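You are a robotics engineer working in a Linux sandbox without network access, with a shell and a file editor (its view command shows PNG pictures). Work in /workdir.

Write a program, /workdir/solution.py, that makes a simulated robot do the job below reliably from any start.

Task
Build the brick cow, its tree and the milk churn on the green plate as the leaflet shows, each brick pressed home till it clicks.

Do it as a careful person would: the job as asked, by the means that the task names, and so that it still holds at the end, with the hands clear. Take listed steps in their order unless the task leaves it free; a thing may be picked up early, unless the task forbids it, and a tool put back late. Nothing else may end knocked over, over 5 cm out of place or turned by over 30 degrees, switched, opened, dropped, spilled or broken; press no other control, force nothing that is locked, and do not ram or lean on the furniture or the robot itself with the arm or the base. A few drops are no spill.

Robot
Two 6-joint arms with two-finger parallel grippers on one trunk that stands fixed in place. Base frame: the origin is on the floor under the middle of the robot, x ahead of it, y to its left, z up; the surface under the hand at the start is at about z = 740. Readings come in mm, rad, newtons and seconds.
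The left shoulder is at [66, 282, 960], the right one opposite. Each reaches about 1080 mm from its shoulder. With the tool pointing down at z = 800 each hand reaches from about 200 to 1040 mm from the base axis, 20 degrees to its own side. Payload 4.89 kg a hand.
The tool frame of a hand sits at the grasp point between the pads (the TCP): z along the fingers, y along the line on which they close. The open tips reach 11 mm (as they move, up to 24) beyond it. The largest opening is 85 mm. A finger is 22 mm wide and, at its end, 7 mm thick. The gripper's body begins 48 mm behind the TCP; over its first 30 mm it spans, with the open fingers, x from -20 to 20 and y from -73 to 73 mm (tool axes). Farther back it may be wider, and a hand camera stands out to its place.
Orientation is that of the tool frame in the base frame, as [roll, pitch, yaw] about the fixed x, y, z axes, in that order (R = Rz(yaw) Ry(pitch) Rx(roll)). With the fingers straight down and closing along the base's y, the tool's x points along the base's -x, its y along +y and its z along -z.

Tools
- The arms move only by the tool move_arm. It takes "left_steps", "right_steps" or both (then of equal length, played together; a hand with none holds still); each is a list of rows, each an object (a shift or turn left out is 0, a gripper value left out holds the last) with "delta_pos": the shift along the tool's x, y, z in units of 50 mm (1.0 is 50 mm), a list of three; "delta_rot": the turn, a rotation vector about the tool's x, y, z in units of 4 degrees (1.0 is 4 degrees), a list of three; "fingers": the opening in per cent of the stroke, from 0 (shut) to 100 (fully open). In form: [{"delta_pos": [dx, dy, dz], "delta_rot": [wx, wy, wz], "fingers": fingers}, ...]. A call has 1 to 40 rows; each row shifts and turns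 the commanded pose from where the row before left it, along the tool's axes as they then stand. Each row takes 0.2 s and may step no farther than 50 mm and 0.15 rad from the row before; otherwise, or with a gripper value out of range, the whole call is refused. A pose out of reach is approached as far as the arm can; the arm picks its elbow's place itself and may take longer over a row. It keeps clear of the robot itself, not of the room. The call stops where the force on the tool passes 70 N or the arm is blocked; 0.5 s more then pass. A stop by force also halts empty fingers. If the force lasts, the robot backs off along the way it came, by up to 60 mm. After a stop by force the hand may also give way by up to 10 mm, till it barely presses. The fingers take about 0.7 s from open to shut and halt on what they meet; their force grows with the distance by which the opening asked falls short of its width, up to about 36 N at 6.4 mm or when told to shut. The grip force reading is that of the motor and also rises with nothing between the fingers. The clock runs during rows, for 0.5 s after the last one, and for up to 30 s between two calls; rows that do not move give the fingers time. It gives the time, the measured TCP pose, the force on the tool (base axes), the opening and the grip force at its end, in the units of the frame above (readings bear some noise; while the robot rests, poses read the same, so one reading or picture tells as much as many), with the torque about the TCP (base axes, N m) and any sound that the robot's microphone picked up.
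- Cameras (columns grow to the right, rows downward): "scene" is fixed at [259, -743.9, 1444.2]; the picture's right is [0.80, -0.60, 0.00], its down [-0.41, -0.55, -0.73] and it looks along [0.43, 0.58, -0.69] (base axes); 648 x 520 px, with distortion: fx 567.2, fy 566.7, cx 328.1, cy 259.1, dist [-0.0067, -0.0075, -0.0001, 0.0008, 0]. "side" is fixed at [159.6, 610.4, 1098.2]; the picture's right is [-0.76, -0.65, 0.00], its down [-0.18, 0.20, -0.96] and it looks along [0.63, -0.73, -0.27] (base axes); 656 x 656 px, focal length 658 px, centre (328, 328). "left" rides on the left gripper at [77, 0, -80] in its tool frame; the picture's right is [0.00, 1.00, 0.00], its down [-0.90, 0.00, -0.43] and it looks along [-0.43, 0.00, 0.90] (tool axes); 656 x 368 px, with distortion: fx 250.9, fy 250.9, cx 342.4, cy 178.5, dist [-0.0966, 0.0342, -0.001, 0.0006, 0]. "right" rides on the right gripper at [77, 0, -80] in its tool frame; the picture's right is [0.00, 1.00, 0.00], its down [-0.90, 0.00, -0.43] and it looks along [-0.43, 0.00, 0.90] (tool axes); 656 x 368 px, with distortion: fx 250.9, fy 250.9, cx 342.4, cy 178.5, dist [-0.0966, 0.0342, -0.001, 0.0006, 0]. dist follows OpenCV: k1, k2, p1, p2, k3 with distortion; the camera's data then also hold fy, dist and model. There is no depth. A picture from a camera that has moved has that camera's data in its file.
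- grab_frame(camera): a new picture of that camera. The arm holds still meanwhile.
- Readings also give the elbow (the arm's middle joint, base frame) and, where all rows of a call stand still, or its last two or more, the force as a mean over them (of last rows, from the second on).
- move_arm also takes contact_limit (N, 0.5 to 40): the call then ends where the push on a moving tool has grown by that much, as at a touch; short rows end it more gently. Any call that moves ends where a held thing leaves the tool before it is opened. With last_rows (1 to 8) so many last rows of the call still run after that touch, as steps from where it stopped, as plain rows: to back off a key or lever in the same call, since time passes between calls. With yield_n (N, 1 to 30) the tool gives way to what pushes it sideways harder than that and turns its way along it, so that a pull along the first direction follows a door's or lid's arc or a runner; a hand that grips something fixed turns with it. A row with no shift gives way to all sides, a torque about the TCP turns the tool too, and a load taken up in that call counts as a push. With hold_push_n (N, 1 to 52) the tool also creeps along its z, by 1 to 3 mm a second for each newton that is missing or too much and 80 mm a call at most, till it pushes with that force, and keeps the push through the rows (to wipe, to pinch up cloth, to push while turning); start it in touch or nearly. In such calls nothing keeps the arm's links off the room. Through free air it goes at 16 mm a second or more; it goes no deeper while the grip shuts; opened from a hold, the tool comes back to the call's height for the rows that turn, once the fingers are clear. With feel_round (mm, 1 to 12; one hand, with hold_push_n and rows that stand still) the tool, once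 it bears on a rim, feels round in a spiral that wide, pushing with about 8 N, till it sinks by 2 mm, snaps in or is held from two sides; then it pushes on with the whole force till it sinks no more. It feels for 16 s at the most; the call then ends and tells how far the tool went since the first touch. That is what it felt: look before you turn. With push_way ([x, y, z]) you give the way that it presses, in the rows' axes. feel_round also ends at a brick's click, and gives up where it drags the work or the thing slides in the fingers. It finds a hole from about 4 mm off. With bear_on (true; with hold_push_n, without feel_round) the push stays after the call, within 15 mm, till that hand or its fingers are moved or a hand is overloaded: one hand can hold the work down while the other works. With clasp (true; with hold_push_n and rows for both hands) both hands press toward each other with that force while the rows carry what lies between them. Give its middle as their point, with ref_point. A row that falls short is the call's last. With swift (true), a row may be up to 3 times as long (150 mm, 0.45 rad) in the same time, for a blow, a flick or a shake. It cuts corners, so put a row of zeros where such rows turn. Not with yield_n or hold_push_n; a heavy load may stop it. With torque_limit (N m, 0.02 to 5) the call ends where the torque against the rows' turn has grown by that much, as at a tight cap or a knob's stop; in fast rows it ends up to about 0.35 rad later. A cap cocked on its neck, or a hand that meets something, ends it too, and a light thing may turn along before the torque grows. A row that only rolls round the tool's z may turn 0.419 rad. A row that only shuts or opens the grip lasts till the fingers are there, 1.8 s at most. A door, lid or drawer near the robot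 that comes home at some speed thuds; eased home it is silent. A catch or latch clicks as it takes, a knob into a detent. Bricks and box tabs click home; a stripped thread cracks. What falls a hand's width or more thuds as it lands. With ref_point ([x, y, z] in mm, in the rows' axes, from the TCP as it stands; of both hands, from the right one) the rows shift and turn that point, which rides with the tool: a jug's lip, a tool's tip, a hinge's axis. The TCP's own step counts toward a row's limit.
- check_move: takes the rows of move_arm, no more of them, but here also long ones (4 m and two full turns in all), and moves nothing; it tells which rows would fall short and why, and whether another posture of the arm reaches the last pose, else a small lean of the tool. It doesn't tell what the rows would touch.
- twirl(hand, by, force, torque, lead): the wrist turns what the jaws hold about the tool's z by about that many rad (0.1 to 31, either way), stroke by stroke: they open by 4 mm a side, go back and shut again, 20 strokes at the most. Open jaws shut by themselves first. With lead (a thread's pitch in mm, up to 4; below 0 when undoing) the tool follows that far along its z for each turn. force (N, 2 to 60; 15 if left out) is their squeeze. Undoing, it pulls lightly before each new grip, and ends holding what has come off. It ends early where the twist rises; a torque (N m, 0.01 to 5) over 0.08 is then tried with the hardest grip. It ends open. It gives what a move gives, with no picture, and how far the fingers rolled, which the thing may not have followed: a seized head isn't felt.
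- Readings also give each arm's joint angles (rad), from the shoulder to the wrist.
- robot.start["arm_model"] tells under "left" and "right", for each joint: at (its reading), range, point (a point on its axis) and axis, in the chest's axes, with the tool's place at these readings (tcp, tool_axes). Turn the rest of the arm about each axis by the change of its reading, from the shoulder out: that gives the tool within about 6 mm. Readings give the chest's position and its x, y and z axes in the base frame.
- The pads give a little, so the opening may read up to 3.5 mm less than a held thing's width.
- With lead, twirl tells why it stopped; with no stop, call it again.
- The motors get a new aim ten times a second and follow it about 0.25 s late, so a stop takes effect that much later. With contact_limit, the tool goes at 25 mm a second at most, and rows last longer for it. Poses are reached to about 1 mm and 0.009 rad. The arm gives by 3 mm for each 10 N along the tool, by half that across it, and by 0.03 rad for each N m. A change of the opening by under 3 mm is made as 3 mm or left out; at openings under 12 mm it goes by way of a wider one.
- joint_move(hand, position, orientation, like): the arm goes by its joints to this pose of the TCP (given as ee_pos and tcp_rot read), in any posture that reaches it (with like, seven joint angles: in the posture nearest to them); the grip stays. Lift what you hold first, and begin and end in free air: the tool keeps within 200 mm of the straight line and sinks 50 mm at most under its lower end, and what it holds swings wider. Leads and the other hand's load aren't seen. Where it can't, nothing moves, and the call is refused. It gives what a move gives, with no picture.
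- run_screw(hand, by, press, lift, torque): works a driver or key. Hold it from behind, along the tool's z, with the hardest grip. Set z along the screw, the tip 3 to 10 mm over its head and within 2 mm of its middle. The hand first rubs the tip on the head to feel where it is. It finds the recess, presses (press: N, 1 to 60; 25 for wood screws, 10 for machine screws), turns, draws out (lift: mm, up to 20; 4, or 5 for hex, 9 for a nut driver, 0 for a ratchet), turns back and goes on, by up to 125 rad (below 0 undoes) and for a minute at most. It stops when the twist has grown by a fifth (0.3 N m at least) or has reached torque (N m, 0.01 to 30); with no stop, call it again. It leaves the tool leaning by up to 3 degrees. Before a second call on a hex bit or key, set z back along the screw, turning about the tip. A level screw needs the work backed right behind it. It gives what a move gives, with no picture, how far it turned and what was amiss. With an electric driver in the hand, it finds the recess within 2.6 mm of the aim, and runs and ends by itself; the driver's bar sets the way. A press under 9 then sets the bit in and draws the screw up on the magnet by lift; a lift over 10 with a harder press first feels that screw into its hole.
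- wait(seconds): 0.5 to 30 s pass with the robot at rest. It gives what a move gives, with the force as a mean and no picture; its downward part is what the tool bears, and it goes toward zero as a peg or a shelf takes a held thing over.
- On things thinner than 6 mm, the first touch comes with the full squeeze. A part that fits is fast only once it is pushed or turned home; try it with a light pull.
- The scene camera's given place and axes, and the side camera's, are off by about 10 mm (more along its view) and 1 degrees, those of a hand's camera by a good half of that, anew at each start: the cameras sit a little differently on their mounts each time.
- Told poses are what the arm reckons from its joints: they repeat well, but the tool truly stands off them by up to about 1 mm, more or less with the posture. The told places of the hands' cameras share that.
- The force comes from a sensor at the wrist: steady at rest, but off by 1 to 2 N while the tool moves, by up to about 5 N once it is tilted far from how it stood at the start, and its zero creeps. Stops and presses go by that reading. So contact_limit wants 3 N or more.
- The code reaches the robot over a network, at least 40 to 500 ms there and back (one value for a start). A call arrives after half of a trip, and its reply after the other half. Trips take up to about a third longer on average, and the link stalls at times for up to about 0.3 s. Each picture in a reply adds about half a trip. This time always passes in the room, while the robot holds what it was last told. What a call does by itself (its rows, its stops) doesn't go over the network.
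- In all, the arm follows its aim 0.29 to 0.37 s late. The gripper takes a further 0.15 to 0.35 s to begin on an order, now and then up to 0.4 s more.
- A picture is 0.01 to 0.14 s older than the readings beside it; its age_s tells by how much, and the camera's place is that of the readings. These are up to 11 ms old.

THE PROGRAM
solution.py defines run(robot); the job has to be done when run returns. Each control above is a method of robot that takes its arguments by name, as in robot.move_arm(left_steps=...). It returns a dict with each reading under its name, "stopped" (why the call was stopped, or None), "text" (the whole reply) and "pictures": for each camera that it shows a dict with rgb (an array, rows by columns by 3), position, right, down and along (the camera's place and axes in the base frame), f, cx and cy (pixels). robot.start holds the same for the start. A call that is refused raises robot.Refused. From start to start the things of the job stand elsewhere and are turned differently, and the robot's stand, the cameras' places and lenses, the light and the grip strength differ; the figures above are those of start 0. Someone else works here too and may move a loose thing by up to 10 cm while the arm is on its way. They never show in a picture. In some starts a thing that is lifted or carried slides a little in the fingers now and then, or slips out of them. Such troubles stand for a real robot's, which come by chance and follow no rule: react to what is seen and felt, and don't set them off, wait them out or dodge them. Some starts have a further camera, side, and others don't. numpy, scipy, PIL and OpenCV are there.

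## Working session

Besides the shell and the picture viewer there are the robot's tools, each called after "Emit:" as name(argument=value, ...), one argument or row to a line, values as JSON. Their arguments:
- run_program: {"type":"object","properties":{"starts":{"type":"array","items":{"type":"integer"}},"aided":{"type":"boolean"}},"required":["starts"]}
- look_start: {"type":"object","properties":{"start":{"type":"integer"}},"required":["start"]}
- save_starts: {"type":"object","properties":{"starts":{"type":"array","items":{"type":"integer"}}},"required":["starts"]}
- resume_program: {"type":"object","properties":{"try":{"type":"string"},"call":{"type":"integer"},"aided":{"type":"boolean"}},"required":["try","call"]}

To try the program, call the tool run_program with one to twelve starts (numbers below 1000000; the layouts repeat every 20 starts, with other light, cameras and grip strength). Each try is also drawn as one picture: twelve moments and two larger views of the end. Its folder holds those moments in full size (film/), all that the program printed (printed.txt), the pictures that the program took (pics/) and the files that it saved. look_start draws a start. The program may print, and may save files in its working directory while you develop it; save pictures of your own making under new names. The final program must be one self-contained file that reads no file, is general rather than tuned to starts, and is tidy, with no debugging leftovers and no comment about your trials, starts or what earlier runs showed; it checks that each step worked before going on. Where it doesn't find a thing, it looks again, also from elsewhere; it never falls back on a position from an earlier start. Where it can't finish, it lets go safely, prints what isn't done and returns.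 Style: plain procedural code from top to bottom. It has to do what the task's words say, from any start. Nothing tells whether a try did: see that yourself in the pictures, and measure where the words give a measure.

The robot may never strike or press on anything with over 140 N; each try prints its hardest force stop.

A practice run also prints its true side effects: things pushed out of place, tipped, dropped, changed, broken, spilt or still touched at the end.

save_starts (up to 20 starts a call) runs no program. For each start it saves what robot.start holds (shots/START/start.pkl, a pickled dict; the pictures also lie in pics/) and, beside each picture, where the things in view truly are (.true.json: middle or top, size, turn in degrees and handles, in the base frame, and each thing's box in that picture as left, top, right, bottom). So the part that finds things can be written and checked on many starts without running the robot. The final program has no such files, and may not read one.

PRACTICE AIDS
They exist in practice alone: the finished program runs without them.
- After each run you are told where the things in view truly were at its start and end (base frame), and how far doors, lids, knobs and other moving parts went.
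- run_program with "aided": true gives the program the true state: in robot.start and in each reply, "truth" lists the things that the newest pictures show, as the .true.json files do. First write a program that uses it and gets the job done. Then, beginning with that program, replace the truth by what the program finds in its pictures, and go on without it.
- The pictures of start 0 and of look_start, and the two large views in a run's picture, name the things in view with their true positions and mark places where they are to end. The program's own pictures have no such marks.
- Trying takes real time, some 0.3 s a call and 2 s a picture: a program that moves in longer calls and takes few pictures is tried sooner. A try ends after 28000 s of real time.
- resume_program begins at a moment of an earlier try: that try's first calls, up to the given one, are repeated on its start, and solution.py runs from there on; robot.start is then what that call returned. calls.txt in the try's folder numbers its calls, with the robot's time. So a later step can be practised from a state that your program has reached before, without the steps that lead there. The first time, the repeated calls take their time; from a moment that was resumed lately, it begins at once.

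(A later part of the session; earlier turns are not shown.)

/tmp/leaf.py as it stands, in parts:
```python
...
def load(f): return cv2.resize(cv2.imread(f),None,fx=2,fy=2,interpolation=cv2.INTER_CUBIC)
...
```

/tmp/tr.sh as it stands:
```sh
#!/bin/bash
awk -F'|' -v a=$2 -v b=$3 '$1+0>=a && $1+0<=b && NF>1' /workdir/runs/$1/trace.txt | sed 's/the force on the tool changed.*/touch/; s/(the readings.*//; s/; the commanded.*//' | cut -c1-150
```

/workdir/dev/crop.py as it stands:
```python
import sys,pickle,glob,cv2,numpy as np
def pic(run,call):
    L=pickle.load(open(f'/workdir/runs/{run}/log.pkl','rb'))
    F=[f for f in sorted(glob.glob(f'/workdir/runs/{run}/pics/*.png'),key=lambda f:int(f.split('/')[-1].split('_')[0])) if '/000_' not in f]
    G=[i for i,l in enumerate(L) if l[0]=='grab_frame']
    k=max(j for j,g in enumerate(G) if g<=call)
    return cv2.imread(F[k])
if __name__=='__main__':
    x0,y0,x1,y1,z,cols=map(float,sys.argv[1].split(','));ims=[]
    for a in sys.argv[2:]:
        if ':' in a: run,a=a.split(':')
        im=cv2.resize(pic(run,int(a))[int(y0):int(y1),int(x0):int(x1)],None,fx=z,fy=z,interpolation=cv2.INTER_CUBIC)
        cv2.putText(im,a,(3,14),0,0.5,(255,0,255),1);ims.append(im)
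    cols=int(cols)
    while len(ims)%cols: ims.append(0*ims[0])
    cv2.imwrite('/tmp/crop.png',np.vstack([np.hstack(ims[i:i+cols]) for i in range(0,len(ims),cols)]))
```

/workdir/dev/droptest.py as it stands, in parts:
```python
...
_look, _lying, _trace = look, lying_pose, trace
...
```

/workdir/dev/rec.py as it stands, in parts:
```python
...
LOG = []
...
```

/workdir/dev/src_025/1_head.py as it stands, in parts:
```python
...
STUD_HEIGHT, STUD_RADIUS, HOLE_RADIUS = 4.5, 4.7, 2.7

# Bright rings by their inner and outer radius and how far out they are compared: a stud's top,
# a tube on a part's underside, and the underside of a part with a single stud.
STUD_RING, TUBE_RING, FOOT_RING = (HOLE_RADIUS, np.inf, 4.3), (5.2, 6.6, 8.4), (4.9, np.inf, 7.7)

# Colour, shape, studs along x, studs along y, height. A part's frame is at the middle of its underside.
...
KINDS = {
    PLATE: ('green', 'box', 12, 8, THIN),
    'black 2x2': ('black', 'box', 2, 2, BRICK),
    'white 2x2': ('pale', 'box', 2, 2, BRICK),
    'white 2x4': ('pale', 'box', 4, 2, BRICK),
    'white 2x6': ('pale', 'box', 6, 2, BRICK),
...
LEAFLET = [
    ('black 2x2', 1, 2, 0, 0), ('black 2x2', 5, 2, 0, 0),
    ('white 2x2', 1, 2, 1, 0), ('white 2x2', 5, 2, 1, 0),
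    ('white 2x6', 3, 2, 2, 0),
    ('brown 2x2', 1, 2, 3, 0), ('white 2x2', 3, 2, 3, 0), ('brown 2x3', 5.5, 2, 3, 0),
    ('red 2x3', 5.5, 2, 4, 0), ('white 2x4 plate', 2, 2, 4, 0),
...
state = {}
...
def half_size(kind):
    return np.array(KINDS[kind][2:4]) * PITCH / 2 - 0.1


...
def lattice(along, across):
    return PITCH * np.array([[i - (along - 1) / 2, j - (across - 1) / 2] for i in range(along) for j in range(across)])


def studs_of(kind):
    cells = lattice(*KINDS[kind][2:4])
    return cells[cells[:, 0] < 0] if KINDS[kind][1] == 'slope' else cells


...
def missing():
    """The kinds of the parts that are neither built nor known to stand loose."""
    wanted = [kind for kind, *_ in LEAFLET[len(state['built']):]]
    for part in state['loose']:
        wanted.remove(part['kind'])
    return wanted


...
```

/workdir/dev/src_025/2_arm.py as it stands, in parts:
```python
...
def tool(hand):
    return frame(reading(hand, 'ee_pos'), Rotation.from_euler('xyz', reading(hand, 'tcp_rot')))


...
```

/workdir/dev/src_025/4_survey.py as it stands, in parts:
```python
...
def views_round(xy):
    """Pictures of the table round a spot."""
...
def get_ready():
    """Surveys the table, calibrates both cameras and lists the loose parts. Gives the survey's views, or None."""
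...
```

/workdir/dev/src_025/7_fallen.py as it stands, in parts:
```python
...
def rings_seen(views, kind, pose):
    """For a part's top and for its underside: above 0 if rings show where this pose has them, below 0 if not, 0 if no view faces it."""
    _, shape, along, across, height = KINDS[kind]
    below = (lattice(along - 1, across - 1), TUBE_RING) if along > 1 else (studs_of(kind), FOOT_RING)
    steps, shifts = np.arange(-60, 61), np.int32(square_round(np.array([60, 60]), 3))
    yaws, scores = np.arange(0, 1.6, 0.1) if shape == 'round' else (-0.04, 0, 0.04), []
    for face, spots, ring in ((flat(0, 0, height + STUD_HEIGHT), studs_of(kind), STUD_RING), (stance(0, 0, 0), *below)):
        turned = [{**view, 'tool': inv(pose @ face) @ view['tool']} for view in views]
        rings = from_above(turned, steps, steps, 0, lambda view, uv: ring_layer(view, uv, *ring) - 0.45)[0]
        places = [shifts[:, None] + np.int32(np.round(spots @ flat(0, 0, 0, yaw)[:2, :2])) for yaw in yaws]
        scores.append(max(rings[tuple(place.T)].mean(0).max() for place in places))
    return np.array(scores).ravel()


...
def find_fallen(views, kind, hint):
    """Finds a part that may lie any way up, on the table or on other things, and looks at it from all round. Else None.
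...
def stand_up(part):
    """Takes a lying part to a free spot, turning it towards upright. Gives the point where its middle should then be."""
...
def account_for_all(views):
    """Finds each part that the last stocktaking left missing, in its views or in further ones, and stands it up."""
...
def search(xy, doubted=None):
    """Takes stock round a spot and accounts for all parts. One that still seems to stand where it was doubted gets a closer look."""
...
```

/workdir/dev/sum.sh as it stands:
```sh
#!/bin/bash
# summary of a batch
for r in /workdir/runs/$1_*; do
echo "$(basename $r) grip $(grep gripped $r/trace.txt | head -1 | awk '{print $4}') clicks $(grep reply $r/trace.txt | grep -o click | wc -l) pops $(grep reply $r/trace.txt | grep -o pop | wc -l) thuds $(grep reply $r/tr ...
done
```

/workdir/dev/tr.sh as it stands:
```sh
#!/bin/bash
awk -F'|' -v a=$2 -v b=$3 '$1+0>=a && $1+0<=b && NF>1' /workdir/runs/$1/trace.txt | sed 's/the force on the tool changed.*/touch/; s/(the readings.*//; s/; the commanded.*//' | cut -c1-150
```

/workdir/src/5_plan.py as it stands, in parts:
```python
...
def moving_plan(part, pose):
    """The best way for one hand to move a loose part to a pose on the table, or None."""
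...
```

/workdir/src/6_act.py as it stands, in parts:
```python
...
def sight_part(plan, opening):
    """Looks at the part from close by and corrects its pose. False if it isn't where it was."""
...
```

```bash
cd /workdir; dev/sum.sh 026 | cut -c1-70; grep -n "brown round" runs/026_start84/trace.txt | head -40 | cut -c1-200; echo; dev/tr.sh 026_start81 556 608
```

```text
026_start73 grip 33.30 clicks 20 pops 0 thuds 0 t 622|1050: 192 FAULT 
026_start79 grip 27.80 clicks 20 pops 0 thuds 0 t 678|1011: 251 no cli
026_start80 grip 25.90 clicks 20 pops 0 thuds 0 t 715|1004: 185 standi
026_start81 grip 29.40 clicks 21 pops 1 thuds 0 t 607|963: 90 put back
026_start82 grip 30.80 clicks 20 pops 0 thuds 0 t 625|982: 158 FAULT d
026_start83 grip 22.10 clicks 20 pops 0 thuds 0 t 730|1189: 138 FAULT 
026_start84 grip 25.80 clicks 17 pops 0 thuds 1 t 1057|1540: 149 put b
026_start85 grip 36.80 clicks 20 pops 0 thuds 1 t 783|1127: 134 put ba
286:611|890 PLAN 15 brown round right direct 1.19 at [734.00 -284.00] grasp [0.00 0.00 -30.00] tilt 0.00
287:613|896 sight brown round scan 0.86 fit 0.99 moved [0.77 0.36 -0.10 -2.42]
295:625|917 !FAULT drop brown round
296:630|924 !dropped brown round
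297:633|927 sight brown round scan 0.82 fit 0.90 moved [-1.26 0.48 0.06 -0.22]
299:633|927 !no click brown round
331:684|999 PLAN 17 brown round right direct 1.19 at [600.00 207.00] grasp [0.00 0.00 60.00] tilt 0.00
332:686|1006 sight brown round scan 0.75 fit 0.95 moved [1.60 0.21 -0.07 -1.95]
335:694|1019 !dropped brown round
337:707|1035 stock 0 2 of 3 ['brown round']
338:707|1035 !voted brown round [584.00 174.00 743.32] 2.94
339:719|1054 !lying brown round [580.00 170.00 743.32] 7.70 misfit 9.34 centre [577.63 173.14 750.80] up [-0.11 0.03 0.99] x [0.99 -0.09 0.11]
340:719|1054 PLAN 17 brown round left direct 1.14 at [577.00 173.00] grasp [0.00 0.00 -120.01] tilt 0.00
341:721|1060 sight brown round scan 0.37 fit 0.48 moved [-0.04 -0.00 0.16 9.24]
343:733|1071 stock 0 2 of 3 ['brown round']
344:733|1071 !voted brown round [580.00 174.00 743.32] 3.06
345:745|1091 !lying brown round [580.00 174.00 743.32] 7.80 misfit 8.57 centre [577.66 173.13 750.55] up [-0.12 0.02 0.99] x [0.99 -0.10 0.13]
346:745|1091 PLAN 17 brown round left direct 1.13 at [577.00 173.00] grasp [0.00 0.00 -30.00] tilt 0.00
347:747|1099 sight brown round scan 0.39 fit 0.44 moved [0.37 0.53 0.16 -9.11]
349:759|1109 stock 0 2 of 3 ['brown round']
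350:759|1109 !voted brown round [580.00 170.00 743.32] 3.13
351:771|1129 !lying brown round [580.00 174.00 743.32] 7.94 misfit 10.87 centre [577.68 173.23 750.60] up [-0.12 0.03 0.99] x [0.65 0.76 0.06]
352:771|1129 PLAN 17 brown round left direct 1.14 at [577.00 173.00] grasp [0.00 0.00 -120.01] tilt 0.00
353:773|1135 sight brown round scan 0.37 fit 0.45 moved [0.14 -0.12 0.17 10.65]
355:785|1146 stock 0 2 of 3 ['brown round']
356:785|1146 !voted brown round [580.00 174.00 743.32] 3.16
357:797|1165 !lying brown round [580.00 174.00 743.32] 8.02 misfit 8.76 centre [577.74 173.06 750.42] up [-0.12 0.02 0.99] x [0.99 -0.10 0.12]
358:797|1165 PLAN 17 brown round left direct 1.18 at [578.00 173.00] grasp [0.00 0.00 -30.00] tilt 0.00
359:799|1174 sight brown round scan 0.37 fit 0.51 moved [0.04 1.28 0.20 -11.43]
361:811|1185 stock 0 2 of 3 ['brown round']
362:811|1185 !voted brown round [584.00 174.00 743.32] 3.19
363:823|1205 !lying brown round [580.00 174.00 743.32] 7.87 misfit 8.65 centre [577.75 173.13 750.44] up [-0.12 0.01 0.99] x [0.99 -0.06 0.12]
364:823|1205 PLAN 17 brown round left direct 1.12 at [578.00 173.00] grasp [0.00 0.00 -120.01] tilt 0.00
365:825|1212 sight brown round scan 0.38 fit 0.50 moved [-0.02 1.03 0.11 -1.74]
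367:837|1222 stock 0 2 of 3 ['brown round']
368:837|1222 !voted brown round [580.00 174.00 743.32] 3.18
369:849|1241 !lying brown round [580.00 174.00 743.32] 7.90 misfit 8.47 centre [577.71 173.24 750.55] up [-0.11 -0.00 0.99] x [0.99 -0.00 0.11]
370:849|1241 PLAN 17 brown round left direct 1.18 at [577.00 173.00] grasp [0.00 0.00 -30.00] tilt 0.00
371:851|1250 sight brown round scan 0.37 fit 0.49 moved [0.43 0.47 0.16 -14.58]
373:863|1261 stock 0 2 of 3 ['brown round']

558|888 held dx 0.05 [0.03 0.09] 0.90 free [-0.15 0.53 -0.07]
558|888 plate [1.00 0.84 0.56 0.02 -0.01 0.06] fit 0.94
558|888 rim 0
558|888 seat [0.00 0.01 0.01]
561|895 hover [0.28 -0.24 6.82 -0.19 0.14 0.06] 0.38 0.00
562|897  press 6.00 h 3.21 F 6.00 side [1.55 0.52] xy [-0.52 -0.26]
563|898  press 8.00 h 2.91 F 8.10 side [2.22 0.81] xy [-0.72 -0.29]
564|899  press 10.00 h 1.81 F 9.90 side [1.20 -0.64] xy [-0.55 -0.06]
565|900 reply click None
565|900  press 12.00 h 0.01 F 10.70 side [1.17 -0.44] xy [-0.65 -0.08]
568|905 PLAN 19 lime 2x2 right direct 0.33 at [746.00 -425.00] grasp [0.00 0.00 0.00] tilt 0.00
571|909 sight lime 2x2 scan 0.83 fit 0.94 moved [0.01 -0.58 0.10 2.12]
575|915 gripped 31.50 28.20 off [0.26 -0.66 0.43 -0.09 0.14 0.04] seen [0.36 0.07 -0.03] 0.95 free [2.35 -1.82 -1.37]
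578|921 held dx 0.13 [0.02 -0.06] 0.84 free [1.34 -0.76 -1.02]
578|921 plate [0.75 0.45 -0.36 0.03 -0.17 0.10] fit 0.93
578|921 rim 0
578|921 seat [-0.02 -0.05 -0.05]
581|927 hover [0.17 0.11 7.12 -0.03 0.29 0.21] 0.24 0.00
582|929  press 6.00 h 2.76 F 3.90 side [0.88 0.32] xy [-0.25 -0.18]
583|930  press 8.00 h 2.46 F 6.60 side [1.63 0.83] xy [-0.35 -0.19]
584|931  press 10.00 h 1.96 F 10.40 side [2.42 1.04] xy [-0.35 -0.19]
585|932 reply click None
585|932  press 12.00 h -0.84 F 9.80 side [2.27 0.61] xy [-0.47 -0.11]
591|941 plate [0.02 -0.19 -0.54 -0.06 -0.11 -0.20] fit 0.90
591|941 rim 0
595|948  press 6.00 h 0.46 F -0.20 side [-0.11 0.09] xy [0.03 0.04]
596|949  press 8.00 h 0.36 F 3.00 side [0.37 0.35] xy [-0.16 -0.09]
597|951  press 10.00 h 0.06 F 5.20 side [0.28 0.34] xy [-0.44 -0.23]
598|952  press 12.00 h -0.64 F 8.80 side [-0.40 -0.46] xy [-1.00 -0.61]
599|953  press 14.00 h -0.84 F 13.20 side [1.43 0.39] xy [-1.10 -0.62]
600|954  press 16.00 h -0.84 F 15.40 side [1.73 0.54] xy [-1.10 -0.62]
601|955  press 18.00 h -0.94 F 19.30 side [2.98 1.11] xy [-1.10 -0.62]
602|956  press 20.00 h -1.14 F 23.70 side [4.05 1.56] xy [-1.19 -0.73]
603|958  press 22.00 h -1.24 F 27.90 side [5.14 1.91] xy [-1.18 -0.83]
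604|959 reply click None
604|959  press 24.00 h -1.44 F 32.30 side [6.50 2.49] xy [-0.87 -0.89]
607|963 !firm up {'click': 21, 'pop': 1} 0
```

```bash
cd /workdir; grep -n "pop" runs/026_start81/trace.txt | cut -c1-120; dev/tr.sh 026_start81 393 432; python3 dev/crop.py 200,30,490,270,2,3 026_start84:721 026_start84:709 026_start84:711 026_start84:713 026_start84:715 026_start84:747
```

```text
266:487|775 reply pop None
343:607|963 !firm up {'click': 21, 'pop': 1} 0
393|630 sight pink slope scan 0.44 fit 1.00 moved [-0.59 0.14 0.07 0.09]
393|630 !landed [-0.56 0.15 3.57 -0.11 0.36 0.09]
393|630 !no click pink slope
396|633 plate [-0.00 0.19 -0.17 0.01 -0.01 0.01] fit 0.91
396|633 rim 0
400|639  press 6.00 h 2.91 F 3.90 side [0.84 -0.09] xy [-0.02 0.06]
401|640  press 8.00 h 2.61 F 7.30 side [2.48 -0.88] xy [-0.25 0.23]
402|642  press 10.00 h 1.61 F 9.70 side [3.33 -1.07] xy [-0.31 -0.08]
403|643  press 12.00 h 0.01 F 9.40 side [1.58 0.72] xy [-1.13 -0.08]
404|644  press 14.00 h -0.09 F 13.60 side [2.95 1.30] xy [-1.12 -0.18]
405|645  press 16.00 h -0.19 F 17.50 side [4.31 1.89] xy [-1.02 -0.17]
406|646 reply click None
406|646  press 18.00 h -0.29 F 21.30 side [5.40 2.24] xy [-1.11 -0.28]
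409|650 PLAN 13 yellow round right direct 0.39 at [716.00 -346.00] grasp [0.00 0.00 0.00] tilt 0.00
411|654 sight yellow round scan 0.88 fit 0.70 moved [0.56 -0.21 -0.09 0.00]
415|660 gripped 15.60 28.80 off [0.40 0.10 -0.21 -0.04 0.11 0.13] seen [0.67 -0.03 -0.00] 0.77 free [0.41 0.66 -1.05]
418|666 held dx -0.31 [0.17 0.00] 0.59 free [0.34 2.72 -1.79]
418|666 plate [0.93 0.18 -0.11 0.03 -0.11 -0.32] fit 0.97
418|666 rim 0
418|666 seat [-0.04 0.06 0.01]
421|670 hover [-0.04 -0.30 7.16 -0.16 -0.19 0.19] 0.31 0.00
422|672  press 6.00 h 2.68 F 3.80 side [1.19 -0.34] xy [-0.10 0.12]
423|673  press 8.00 h 1.38 F 4.40 side [1.04 0.05] xy [0.23 -0.15]
424|674 reply click None
424|674  press 10.00 h -0.42 F 4.60 side [0.96 -0.07] xy [0.09 0.03]
427|678 PLAN 14 yellow round right direct 0.40 at [683.00 -365.00] grasp [0.00 0.00 -90.01] tilt 0.00
429|682 sight yellow round scan 0.87 fit 0.82 moved [0.47 0.10 -0.18 0.00]
```

View /tmp/crop.png

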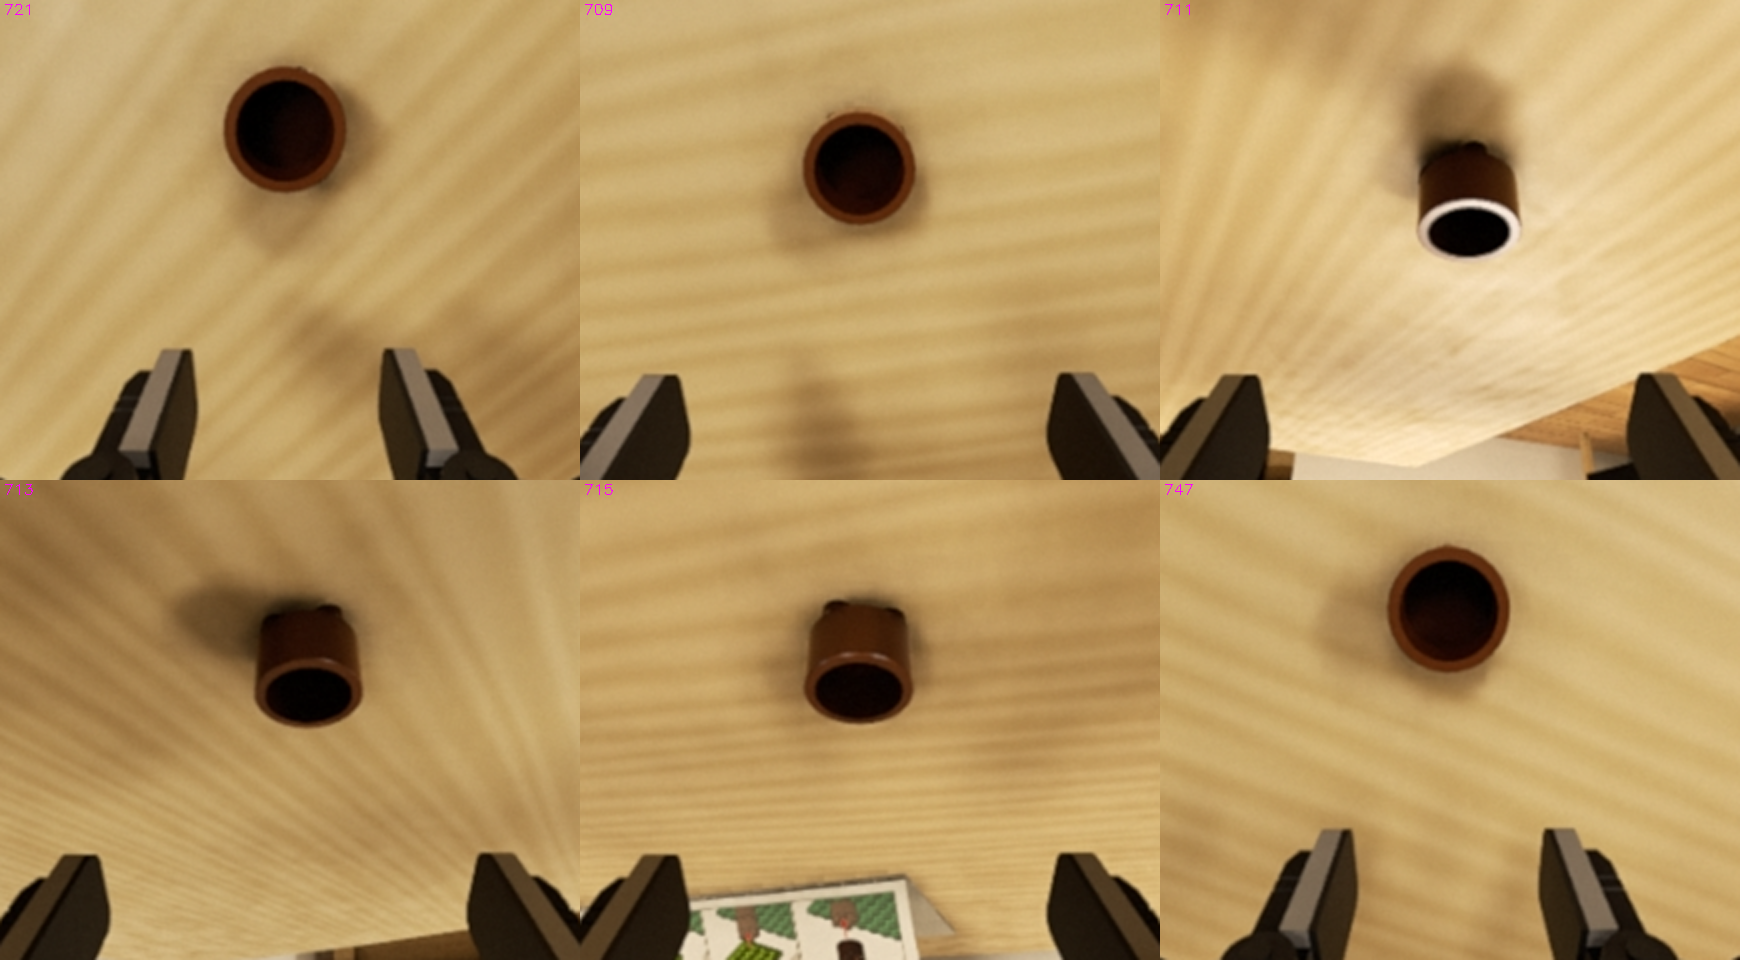

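```bash
cd /workdir; cat dev/refit.py; cat dev/droptest.py; dev/tr.sh 026_start81 478 492
```

```text
import sys,time;sys.path.insert(0,'/workdir/dev')
from cases import *
from multiprocessing import Pool
pat=sys.argv[1];only=sys.argv[2] if len(sys.argv)>2 else ''
C=[c for c in cases(pat) if only in c[2]]
def one(i):
    run,call,kind,mid,mkv,s,r,T=C[i]
    views=mkv();v,mid2=m.best_voted(views,kind,(mid-20,mid+20))
    p,mis=m.lying_pose(views,kind,mid2)
    out='%s:%d %s v%.1f mis %.1f'%(run[4:].replace('start',''),call,kind,v,mis)
    if p is not None:
        c=m.carry(p,np.array([0,0,m.KINDS[kind][4]/2+2.25]));tilt=round(np.degrees(np.arccos(p[2,2])))
        out+=' tilt %d'%tilt
        if T and np.linalg.norm(c-T['centre'])<15: out+=' T %d err %s'%(T['tilt'],np.round(c-T['centre'],1))
        f=sorted(m.state['fits'],key=lambda x:x[0]);alt=[x for x in f if x[2][:3,2]@p[:3,2]<0.7]
        out+=' holes %.2f up %s'%((f[0][1]-f[0][0])/8,np.round(p[:3,2],1))
        if alt: out+=' alt dm %.1f holes %.2f'%(alt[0][1]-mis,(alt[0][1]-alt[0][0])/8)
    im=strip(views,kind,mid2,p);cv2.putText(im,f'{run[9:]}:{call}',(2,12),0,0.45,(255,0,255),1);cv2.imwrite(f'/tmp/case_{run[9:]}_{call}.png',im)
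    return out
with Pool(2) as P:
    for o in P.imap(one,range(len(C))): print(o)

# ---------------------------------------------------------------- dev: drop test
import copy as _copy
CASES = []
_look, _lying, _trace = look, lying_pose, trace
def trace(*a):
    _trace(*(('*' + a[0][1:],) + a[1:] if a[0].startswith('!') else a))
def look(hand):
    v = _look(hand); v['k'] = sum(l[0] == 'grab_frame' for l in LOG) - 1; return v
def _truth():
    out = {}
    for l in LOG[-14:]:
        t = l[2].get('truth') or []
        for x in (t.get('things', []) if isinstance(t, dict) else t): out[x['name'], tuple(np.round(np.array(x['centre']) / 5))] = x
    return list(out.values())
def lying_pose(views, kind, middle):
    t0 = _time.time(); r = _lying(views, kind, middle)
    snap = _copy.deepcopy({k: state[k] for k in ('mount', 'plate', 'built', 'loose', 'held', 'table', 'wood', 'foot', 'work area', 'search area')})
    T = _truth(); T = min(T, key=lambda x: np.linalg.norm(np.array(x['centre']) - middle)) if T else None
    CASES.append((len(LOG) - 1, kind, middle, [{k: x for k, x in v.items() if k not in ('image', 'colour', 'seen')} for v in views], snap, r, T))
    _pickle.dump(CASES, open('cases.pkl', 'wb'))
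    if T: trace('truth', T['name'], T['centre'], 'yaw', T['yaw'], 'tilt', T['tilt'], 'time', _time.time() - t0)
    return r
def build():
    rng = np.random.default_rng(int(abs(state['reply']['left_ee_pos'][0]) * 10 + abs(state['reply']['right_ee_pos'][1]) * 1000) + SEED)
    views = get_ready()
    state['plate'] = min(state['plate'], state['plate'] @ flat(0, 0, 0, np.pi), key=building_cost)
    account_for_all(views)
    for step in LEAFLET[:rng.integers(*BUILD)]:
        if not add_part(step): return
    res = []
    for n in range(DROPS):
        part = state['loose'][rng.integers(len(state['loose']))]
        mode = MODES[rng.integers(len(MODES))]
        for _ in range(30):
            P = state['plate']
            if mode == 'plate': xy = carry(P, np.r_[rng.uniform(-90, 90), rng.uniform(-5, 55), 0])
            elif mode == 'edge': xy = carry(P, np.r_[rng.uniform(-90, 90), rng.choice([-1, 1]) * rng.uniform(60, 76), 0])
            elif mode == 'cow': xy = carry(P, np.r_[rng.uniform(-100, 20), -32 + rng.uniform(-28, 28), 0])
            elif mode == 'part': xy = state['loose'][rng.integers(len(state['loose']))]['pose'][:3, 3] + np.r_[rng.uniform(-20, 20, 2), 0]
            else: xy = free_spots(part, P[:2, 3] + rng.uniform(-200, 200, 2))[0]
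            plan = moving_plan(part, flat(xy[0], xy[1], 960, heading(part['pose']) + rng.uniform(-1, 1)))
            if plan is not None: break
        if plan is None or not pick(plan):
            search(part['pose'][:2, 3], part); continue
        hand, held = plan['hand'], state['held']
        pose = plan['spot'] @ inv(held['grip'])
        if mode == 'tilt':
            for _ in range(20):
                t = stance(*pose[:3, 3], heading(pose), rng.choice([-1, 1]) * rng.uniform(0.7, 1.0))
                if reachable(hand, raised(t, -60)): pose = t; break
        skin = hand_skin(held['width'] + 10, held)
        while clearance(raised(pose, -10), skin, obstacles()) > 60 and pose[2, 3] > 830: pose = raised(pose, -10)
        pose = drawn_in(hand, raised(pose, rng.uniform(0, 40)))
        travel(hand, pose)
        trace('!DROP', n, part['kind'], mode, pose[:3, 3])
        let_go()
        c0 = len(LOG)
        search(tool(hand)[:2, 3])
        trace('!RESULT', part['kind'], mode, 'missing', missing(), 'calls', len(LOG) - c0)
        res.append('%s/%s/%s' % (part['kind'], mode, 'FAIL' if missing() else len(LOG) - c0))
        if missing(): break
    print('; '.join(res))
    del LEAFLET[len(state['built']):]
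SEED, BUILD, DROPS, MODES = 1, (2, 13), 7, ['plate', 'edge', 'cow', 'cow', 'part', 'tilt', 'tilt']
478|758 reply click None
478|758  press 14.00 h -0.13 F 16.40 side [3.55 0.92] xy [-0.07 -0.14]
481|762 PLAN 16 grey round right direct 1.85 at [571.00 -262.00] grasp [0.00 0.00 0.00] tilt 15.00
484|768 sight grey round scan 0.73 fit 0.96 moved [-0.02 -0.43 0.01 0.35]
487|775 reply pop None
488|775 gripped 31.50 29.20 off [-0.31 0.20 -0.22 0.03 -0.16 -0.12] seen [1.09 0.13 0.02] 0.89 free [0.08 0.70 -0.12]
491|782 held dx -1.01 [-0.06 4.06] 0.82 free [1.64 -1.00 0.46]
491|782 plate [0.07 -0.56 0.46 -0.13 0.02 -0.00] fit 0.97
491|782 rim 0
491|782 seat [-0.01 -0.00 0.01]
```

```bash
cd /workdir; python3 - <<'E'
import pickle,numpy as np
L=pickle.load(open('runs/026_start81/log.pkl','rb'))
for i in list(range(476,512))+[594,604]:
    n,k,r=L[i]
    print(i,n[:4],list(k)[:1],r.get('clock'),r.get('heard'),r.get('right_ee_pos'),r.get('right_tcp_rot'),r.get('right_gripper_width'),r.get('right_wrist_force'))
for i in (484,488,491,502):
    t=L[i][2].get('truth'); t=t.get('things',[]) if isinstance(t,dict) else t
    print(i,[(x['name'],x['centre'],x.get('tilt')) for x in t if 'round' in x['name'] or 'base' in x['name']])
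E
dev/tr.sh 026_start81 467 512 | grep -v rim
```

```text
476 move ['right_steps'] 755.7 None [687.6, -260.3, 776.1] [-3.136, -0.003, 3.007] 31.5 [-2.2, 0.1, 8.8]
477 move ['right_steps'] 756.9 None [687.7, -260.3, 776.0] [-3.136, -0.003, 3.007] 31.5 [-3.2, -0.1, 12.6]
478 move ['right_steps'] 758.1 click [687.8, -260.2, 775.8] [-3.134, -0.003, 3.007] 31.5 [-4.0, 0.0, 17.0]
479 move ['right_steps'] 759.2 None [687.8, -260.2, 775.8] [-3.134, -0.003, 3.007] 31.5 [-0.1, 0.4, 1.7]
480 move ['right_steps'] 761.2 None [687.7, -260.4, 775.9] [-3.142, -0.004, 3.007] 39.1 [-0.1, 0.4, 1.0]
481 move ['right_steps'] 762.6 None [687.9, -260.4, 807.9] [-3.142, -0.004, 3.007] 39.1 [-0.1, 0.7, 0.2]
482 move ['right_steps'] 765.9 None [687.6, -260.3, 884.8] [-3.142, -0.002, 3.007] 39.1 [0.3, 0.7, 0.0]
483 move ['right_steps'] 768.6 None [612.3, -236.6, 830.3] [3.142, 0.26, -2.581] 46.4 [0.1, -1.0, 0.8]
484 grab ['camera'] None None None None None None
485 move ['right_steps'] 770.8 None [567.3, -264.8, 796.8] [3.142, 0.263, -2.582] 46.4 [-0.4, -0.9, 0.5]
486 move ['right_steps'] 773.0 None [567.1, -264.8, 770.9] [3.142, 0.263, -2.582] 46.4 [-0.1, -1.2, 0.6]
487 move ['right_steps'] 775.1 pop [567.0, -264.8, 771.0] [3.142, 0.263, -2.582] 31.5 [-0.2, -1.2, 0.7]
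488 grab ['camera'] None None None None None None
489 move ['right_steps'] 777.1 None [567.4, -265.0, 802.5] [3.142, 0.263, -2.582] 31.5 [-0.3, -1.0, -0.5]
490 move ['right_steps'] 782.3 None [701.2, -181.3, 814.4] [-3.14, 0.262, 3.011] 31.5 [-0.7, -1.0, 0.6]
491 grab ['camera'] None None None None None None
492 move ['right_steps'] 784.0 None [678.1, -177.8, 814.5] [-3.14, 0.262, 2.993] 31.5 [-0.4, -1.3, 0.2]
493 move ['right_steps'] 786.0 None [678.2, -177.5, 788.2] [-3.14, 0.262, 2.993] 31.5 [-0.6, -0.8, 0.6]
494 move ['right_steps'] 787.2 None [677.2, -178.1, 784.9] [3.136, 0.269, 2.971] 31.5 [-0.1, -0.7, 0.9]
495 move ['right_steps'] 788.5 None [677.2, -178.1, 785.0] [3.136, 0.269, 2.972] 40.5 [-0.4, -0.8, 0.9]
496 move ['right_steps'] 789.7 None [677.6, -177.8, 815.4] [3.137, 0.269, 2.97] 40.5 [-0.6, -1.4, -0.2]
497 move ['right_steps'] 791.3 None [677.6, -177.8, 815.4] [3.137, 0.269, 2.97] 0.0 [-0.5, -1.2, -0.1]
498 move ['right_steps'] 792.9 None [677.6, -177.8, 815.4] [3.137, 0.269, 2.97] 38.8 [-0.5, -1.3, -0.1]
499 move ['right_steps'] 794.4 None [677.1, -178.0, 847.2] [3.137, 0.269, 2.97] 38.8 [-0.3, -1.2, 0.0]
500 move ['right_steps'] 795.9 None [677.9, -177.5, 914.4] [3.137, 0.269, 2.97] 38.8 [-0.6, -0.7, 0.5]
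501 move ['right_steps'] 797.6 None [702.1, -181.3, 833.2] [-3.142, 0.251, 3.004] 46.0 [-0.4, -1.1, 0.9]
502 grab ['camera'] None None None None None None
503 move ['right_steps'] 799.4 None [702.1, -181.4, 833.4] [-3.142, 0.251, 3.004] 38.8 [-0.4, -1.1, 0.7]
504 move ['right_steps'] 802.0 None [702.4, -181.8, 814.9] [3.14, 0.257, 3.004] 38.8 [-0.5, -1.2, 1.0]
505 grab ['camera'] None None None None None None
506 move ['right_steps'] 805.3 None [677.8, -178.5, 806.4] [3.14, 0.257, 3.004] 38.8 [-0.6, -1.5, 0.5]
507 move ['right_steps'] 807.2 None [677.9, -178.2, 781.7] [3.14, 0.257, 3.004] 38.8 [-0.6, -1.6, 0.7]
508 move ['right_steps'] 808.6 None [677.8, -178.2, 781.9] [-3.136, 0.262, 3.016] 31.5 [-0.8, -1.9, 1.1]
509 move ['right_steps'] 809.8 None [677.8, -178.1, 781.7] [-3.136, 0.262, 3.016] 31.5 [-1.4, -1.7, 4.8]
510 move ['right_steps'] 810.9 None [677.8, -178.1, 781.3] [-3.136, 0.264, 3.014] 31.5 [-2.0, -2.7, 8.5]
511 move ['right_steps'] 812.1 click [677.9, -178.4, 779.2] [-3.136, 0.266, 3.014] 31.5 [-1.8, -1.9, 9.9]
594 move ['right_steps'] 947.1 None [687.2, -180.2, 801.6] [3.138, 0.197, 3.004] 0.0 [-0.5, -0.7, 0.9]
604 move ['right_steps'] 959.2 click [688.2, -179.5, 793.2] [3.142, 0.202, 3.004] 0.0 [-7.1, -2.3, 33.2]
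484 [('green base plate', [756.0, -237.0, 745.0], 0), ('yellow round brick', [772.0, -183.0, 893.0], 0), ('yellow round brick', [766.0, -230.0, 893.0], 1)]
488 [('green base plate', [756.0, -237.0, 745.0], 0), ('yellow round brick', [772.0, -183.0, 893.0], 0), ('yellow round brick', [766.0, -230.0, 893.0], 1)]
491 [('green base plate', [756.0, -237.0, 745.0], 0), ('yellow round brick', [772.0, -183.0, 893.0], 0), ('yellow round brick', [766.0, -230.0, 893.0], 1)]
502 [('green base plate', [756.0, -237.0, 745.0], 0), ('yellow round brick', [772.0, -183.0, 893.0], 0), ('yellow round brick', [766.0, -230.0, 893.0], 1)]
467|742 sight brown round scan 0.76 fit 0.99 moved [-0.14 0.46 0.15 -0.02]
467|742 !landed [-0.15 0.47 3.65 -0.17 -0.19 -0.02]
467|742 !no click brown round
470|746 plate [-0.24 0.05 -0.17 -0.04 0.06 -0.02] fit 0.81
474|753  press 6.00 h 3.27 F 4.30 side [0.93 0.64] xy [0.03 -0.12]
475|754  press 8.00 h 2.87 F 8.30 side [1.81 0.97] xy [-0.07 -0.13]
476|755  press 10.00 h 0.17 F 8.20 side [1.76 0.56] xy [0.11 -0.02]
477|756  press 12.00 h 0.07 F 12.00 side [2.73 0.90] xy [0.01 -0.03]
478|758 reply click None
478|758  press 14.00 h -0.13 F 16.40 side [3.55 0.92] xy [-0.07 -0.14]
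481|762 PLAN 16 grey round right direct 1.85 at [571.00 -262.00] grasp [0.00 0.00 0.00] tilt 15.00
484|768 sight grey round scan 0.73 fit 0.96 moved [-0.02 -0.43 0.01 0.35]
487|775 reply pop None
488|775 gripped 31.50 29.20 off [-0.31 0.20 -0.22 0.03 -0.16 -0.12] seen [1.09 0.13 0.02] 0.89 free [0.08 0.70 -0.12]
491|782 held dx -1.01 [-0.06 4.06] 0.82 free [1.64 -1.00 0.46]
491|782 plate [0.07 -0.56 0.46 -0.13 0.02 -0.00] fit 0.97
491|782 seat [-0.01 -0.00 0.01]
494|787 hover [-0.32 -0.17 6.88 0.28 -0.36 0.16] 0.40 0.00
494|787 !FAULT drop grey round
499|794 !dropped grey round
502|797 sight grey round scan 0.77 fit 0.95 moved [-0.40 -0.48 0.06 -0.11]
502|797 !landed [-0.41 -0.48 3.56 0.01 -0.09 -0.11]
502|797 !no click grey round
505|802 plate [0.16 0.04 0.26 -0.04 -0.09 -0.01] fit 0.86
509|809  press 6.00 h 2.99 F 3.70 side [0.63 -0.12] xy [0.17 0.02]
510|810  press 8.00 h 2.59 F 7.40 side [1.11 0.95] xy [0.17 0.02]
511|812 reply click None
511|812  press 10.00 h 0.49 F 8.80 side [1.02 0.13] xy [0.02 0.31]
```

```bash
cd /workdir; for r in runs/0{17,20,21,22,23,24,25,26}_*; do grep -H -B1 -A1 "reply.*pop" $r/trace.txt | sed 's|runs/||; s|/trace.txt||' | cut -c1-130; done | head -120
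```

```text
020_start22-172|319 hover [-0.03 0.03 6.79 -0.21 0.08 -0.02] 0.05 0.00
020_start22:173|321 reply pop None
020_start22-173|321  press 6.00 h 4.60 F 7.30 side [1.81 0.18] xy [-0.15 -0.31]
020_start22:180|333 reply click, pop None
020_start22-180|333  press 6.00 h 4.53 F 7.40 side [0.93 0.55] xy [-0.57 -0.48]
--
020_start22-597|1128  press 12.00 h 0.01 F 9.70 side [0.14 -0.76] xy [0.67 0.01]
020_start22:598|1130 reply pop, click None
020_start22-600|1133 PLAN 13 yellow round right direct 0.47 at [747.00 -612.00] grasp [0.00 0.00 -90.01] tilt 0.00
020_start23-240|368  press 14.00 h -0.45 F 11.50 side [-1.81 -3.59] xy [0.11 0.40]
020_start23:248|382 reply pop None
020_start23-250|385 !FAULT dragged plate to [784.24 -104.64 739.99 0.16 0.01 -86.85]
--
020_start23-509|735  press 24.00 h -0.13 F 28.10 side [-3.34 -4.81] xy [0.49 0.79]
020_start23:510|736 reply pop None
020_start23-510|736  press 26.00 h -0.23 F 31.50 side [-3.41 -4.00] xy [0.49 0.79]
--
020_start23-539|770  press 20.00 h -0.18 F 23.20 side [-3.16 -3.62] xy [0.36 0.20]
020_start23:540|771 reply pop None
020_start23-540|771  press 22.00 h -0.18 F 26.40 side [-3.50 -4.20] xy [0.37 0.39]
020_start23:541|772 reply pop, click, click None
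020_start23-543|775 !firm up {'click': 13, 'pop': 4} 1
--
020_start23-554|788  press 20.00 h -0.03 F 23.90 side [-2.57 -1.65] xy [0.18 0.41]
020_start23:555|789 reply pop None
020_start23-555|789  press 22.00 h -0.03 F 27.30 side [-3.24 -2.91] xy [0.19 0.51]
--
020_start23-570|807  press 22.00 h -0.12 F 26.80 side [-3.56 -3.40] xy [0.10 0.17]
020_start23:571|808 reply pop None
020_start23-571|808  press 24.00 h -0.12 F 30.00 side [-3.93 -4.58] xy [0.10 0.27]
020_start24-461|683  press 8.00 h 2.67 F 8.70 side [-0.06 1.58] xy [0.25 -0.31]
020_start24:462|684 reply pop None
020_start24-462|684  press 10.00 h 0.87 F 9.30 side [0.37 1.72] xy [1.29 -0.18]
021_start44-410|623 hover [0.06 -0.20 7.68 0.00 0.13 -0.07] 0.20 0.00
021_start44:411|624 reply pop None
021_start44-411|624  press 6.00 h 2.44 F 3.80 side [-0.94 -1.87] xy [0.17 -0.02]
021_start50-188|257 hover [-0.05 0.08 7.29 0.15 0.03 -0.12] 0.17 0.00
021_start50:189|258 reply pop None
021_start50-189|258  press 6.00 h 3.55 F 6.10 side [-0.09 -0.89] xy [-0.02 0.09]
021_start51-1111|1757  press 6.00 h 3.08 F 4.90 side [-0.88 0.16] xy [0.11 -0.37]
021_start51:1112|1759 reply pop None
021_start51-1112|1759  press 8.00 h 2.68 F 8.60 side [-1.30 1.40] xy [0.20 -0.57]
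022_start59-350|485  press 8.00 h 2.49 F 7.00 side [1.51 -0.43] xy [0.15 0.09]
022_start59:351|486 reply pop None
022_start59-351|486  press 10.00 h 1.89 F 10.60 side [1.53 -1.16] xy [0.25 0.29]
--
022_start59-495|706  press 6.00 h 3.03 F 4.40 side [1.32 -1.68] xy [-0.22 0.30]
022_start59:496|707 reply pop None
022_start59-496|707  press 8.00 h 2.53 F 7.30 side [1.83 -1.98] xy [-0.53 0.40]
022_start60-163|305 hover [0.07 -0.19 6.45 -0.10 0.14 0.04] 0.21 0.00
022_start60:164|307 reply pop None
022_start60-164|307  press 6.00 h 4.82 F 9.30 side [2.37 -0.35] xy [-0.17 -0.25]
022_start64-497|908  press 10.00 h 3.57 F 14.60 side [-1.32 3.88] xy [0.15 -0.23]
022_start64:498|909 reply pop None
022_start64-498|909  press 12.00 h 3.47 F 19.20 side [-1.59 4.90] xy [-0.06 -0.72]
023_start70-564|770  press 8.00 h 2.61 F 8.30 side [0.28 -2.17] xy [0.61 0.38]
023_start70:565|771 reply pop None
023_start70-565|771  press 10.00 h 2.21 F 10.90 side [0.17 -2.10] xy [1.31 0.09]
024_start73-761|1278  press 26.00 h -0.36 F 36.80 side [7.12 3.82] xy [-1.91 -1.09]
024_start73:762|1279 reply pop None
024_start73-766|1283 plate [-0.43 0.14 0.31 -0.03 0.34 0.05] fit 0.89
025_start79-831|1214 gripped 31.60 27.60 off [0.18 -0.26 -0.32 -0.21 0.12 -0.11] seen [-0.85 0.10 0.62] 0.51 free [1.80 -2.88 2.51
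025_start79:833|1218 reply pop None
025_start79-834|1218 held dx 0.03 [0.06 0.76] 0.52 free [1.75 -2.86 2.73]
025_start82-574|909  press 24.00 h -0.22 F 33.90 side [6.97 1.41] xy [-2.22 -0.76]
025_start82:575|910 reply pop None
025_start82-579|914 plate [-1.97 -0.24 -0.13 -0.01 0.15 -0.11] fit 0.96
--
025_start82-824|1260 gripped 31.70 30.70 off [-0.16 0.01 0.64 -0.23 -0.21 0.31] seen [-0.98 -0.01 0.33] 0.49 free [1.03 -2.51 3.12
025_start82:826|1266 reply pop, click None
025_start82-827|1266 held dx 1.64 [-0.28 4.87] 0.43 free [-0.61 0.98 2.72]
026_start81-484|768 sight grey round scan 0.73 fit 0.96 moved [-0.02 -0.43 0.01 0.35]
026_start81:487|775 reply pop None
026_start81-488|775 gripped 31.50 29.20 off [-0.31 0.20 -0.22 0.03 -0.16 -0.12] seen [1.09 0.13 0.02] 0.89 free [0.08 0.70 -0.12]
```

```bash
cd /workdir; python3 - <<'E'
s=open('src/1_head.py').read()
s=s.replace("""# Bright rings by their inner and outer radius and how far out they are compared: a stud's top,
# a tube on a part's underside, and the underside of a part with a single stud.
STUD_RING, TUBE_RING, FOOT_RING = (HOLE_RADIUS, np.inf, 4.3), (5.2, 6.6, 8.4), (4.9, np.inf, 7.7)
""","""# Bright rings by their inner and outer radius and how far out they are compared: a stud's top and a tube on an underside.
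STUD_RING, TUBE_RING = (HOLE_RADIUS, np.inf, 4.3), (5.2, 6.6, 8.4)
""")
open('src/1_head.py','w').write(s)
s=open('src/7_fallen.py').read()
s=s.replace("""    below = (lattice(along - 1, across - 1), TUBE_RING) if along > 1 else (studs_of(kind), FOOT_RING)
""","""    wall = (half_size(kind)[0] - 3, np.inf, half_size(kind)[0] - 0.2)
    below = (lattice(1, 1), wall) if shape == 'round' else (lattice(along - 1, across - 1), TUBE_RING)
""")
open('src/7_fallen.py','w').write(s)
d=open('dev/droptest.py').read()
head=d[:d.index('def build():')]
open('dev/fliptest.py','w').write(head+'''
_turns = turns_to_go
def build():
    global turns_to_go
    views = get_ready()
    account_for_all(views)
    kinds = list(KINDS)[1:]
    key = min(STARTS, key=lambda p: np.hypot(*(state['plate'][:2, 3] - p)))
    first = STARTS.index(key) * 4
    res = []
    for kind in [kinds[(first + i) % 15] for i in range(4)]:
        part = min((p for p in state['loose'] if p['kind'] == kind), key=lambda p: p['pose'][0, 3])
        state['loose'] = [p for p in state['loose'] if p is not part]
        turns_to_go = lambda kind, down: _turns(kind, down * (1, 1, -1))
        for turn in range(3):
            hint = stand_up(part)
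            views = views_round(hint[:2])
            if turn and state.get('last up', 0) < -0.5: break
            part = find_fallen(views, kind, hint)
            if part is None or part['pose'][2, 2] < -0.6: break
        turns_to_go = _turns
        trace('!FLIPPED', kind)
        c0 = len(LOG)
        search(hint[:2])
        ok = not missing()
        if ok:
            part = min((p for p in state['loose'] if p['kind'] == kind), key=lambda p: np.hypot(*(p['pose'][:2, 3] - tool(state['busy'])[:2, 3])))
            plan = moving_plan(part, part['pose'])
            ok = plan is not None and sight_part(plan, 60)
        trace('!RESULT', kind, ok, 'missing', missing(), 'calls', len(LOG) - c0)
        res.append('%s/%s/%s' % (kind, ok, len(LOG) - c0))
        if missing(): break
    print('; '.join(res))
    del LEAFLET[len(state['built']):]
def trace(*a):
    if a[0] == '!righting': state['last up'] = a[9][2]
    _trace(*(('*' + a[0][1:],) + a[1:] if a[0].startswith('!') else a))
STARTS = [(724, -218), (504, 26), (662, -115), (757, -238), (739, -240), (762, -158), (558, -150), (845, -119)]
''')
E
./build.sh dev dev/fliptest.py; cat dev/cases.py
```

```text
1830 solution.py
import sys,pickle,glob,cv2,numpy as np;sys.path.insert(0,'/workdir/dev')
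from coll import m,mk
def cases(pat='018*'):
    for p in sorted(glob.glob(f'/workdir/runs/{pat}/cases.pkl')):
        d=p[:-10];F=[f for f in sorted(glob.glob(d+'/pics/*.png'),key=lambda f:int(f.split('/')[-1].split('_')[0])) if '/000_' not in f]
        for call,kind,mid,vs,s,r,T in pickle.load(open(p,'rb')):
            yield d.split('/')[-1],call,kind,mid,(lambda vs=vs,s=s,F=F:[mk(F,v,s) for v in vs]),s,r,T
def strip(views,kind,mid,pose,n=6,R=42,size=130,raw=False):
    row=[]
    for v in views[:n]:
        loc=m.carry(m.inv(m.camera_of(v)),mid);c=m.pixels(v,loc);r=R*v['focal'][0]/loc[2];z=size/(2*r)
        M=np.array([[z,0,size/2-z*c[0]],[0,z,size/2-z*c[1]]])
        im=np.uint8(np.clip(v['rgb'][...,::-1],0,255));vt=m.votes_for(v,kind)
        a=cv2.warpAffine(im,M,(size,size),flags=cv2.INTER_CUBIC);b=cv2.warpAffine(np.uint8(128+100*vt),M,(size,size),flags=0)
        b=np.dstack([b]*3)
        if pose is not None:
            q=m.pixels(v,m.carry(m.inv(m.camera_of(v))@pose,m.hull_points(kind)))*z+M[:,2]
            cv2.polylines(b,[cv2.convexHull(np.int32(q.round()))],True,(0,0,255),1)
        row+=[a,b]
    row+=[np.zeros((size,size,3),np.uint8)]*(2*n-len(row))
    return np.hstack(row)
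if __name__=='__main__':
    rows=[];want=sys.argv[1:]
    for run,call,kind,mid,mkv,s,r,T in cases('*'):
        if f'{run}:{call}' in want:
            im=strip(mkv(),kind,mid,r[0]);cv2.putText(im,f'{run[9:]}:{call}',(2,12),0,0.45,(255,0,255),1);rows.append(im)
    cv2.imwrite('/tmp/a.png',np.vstack(rows))
```

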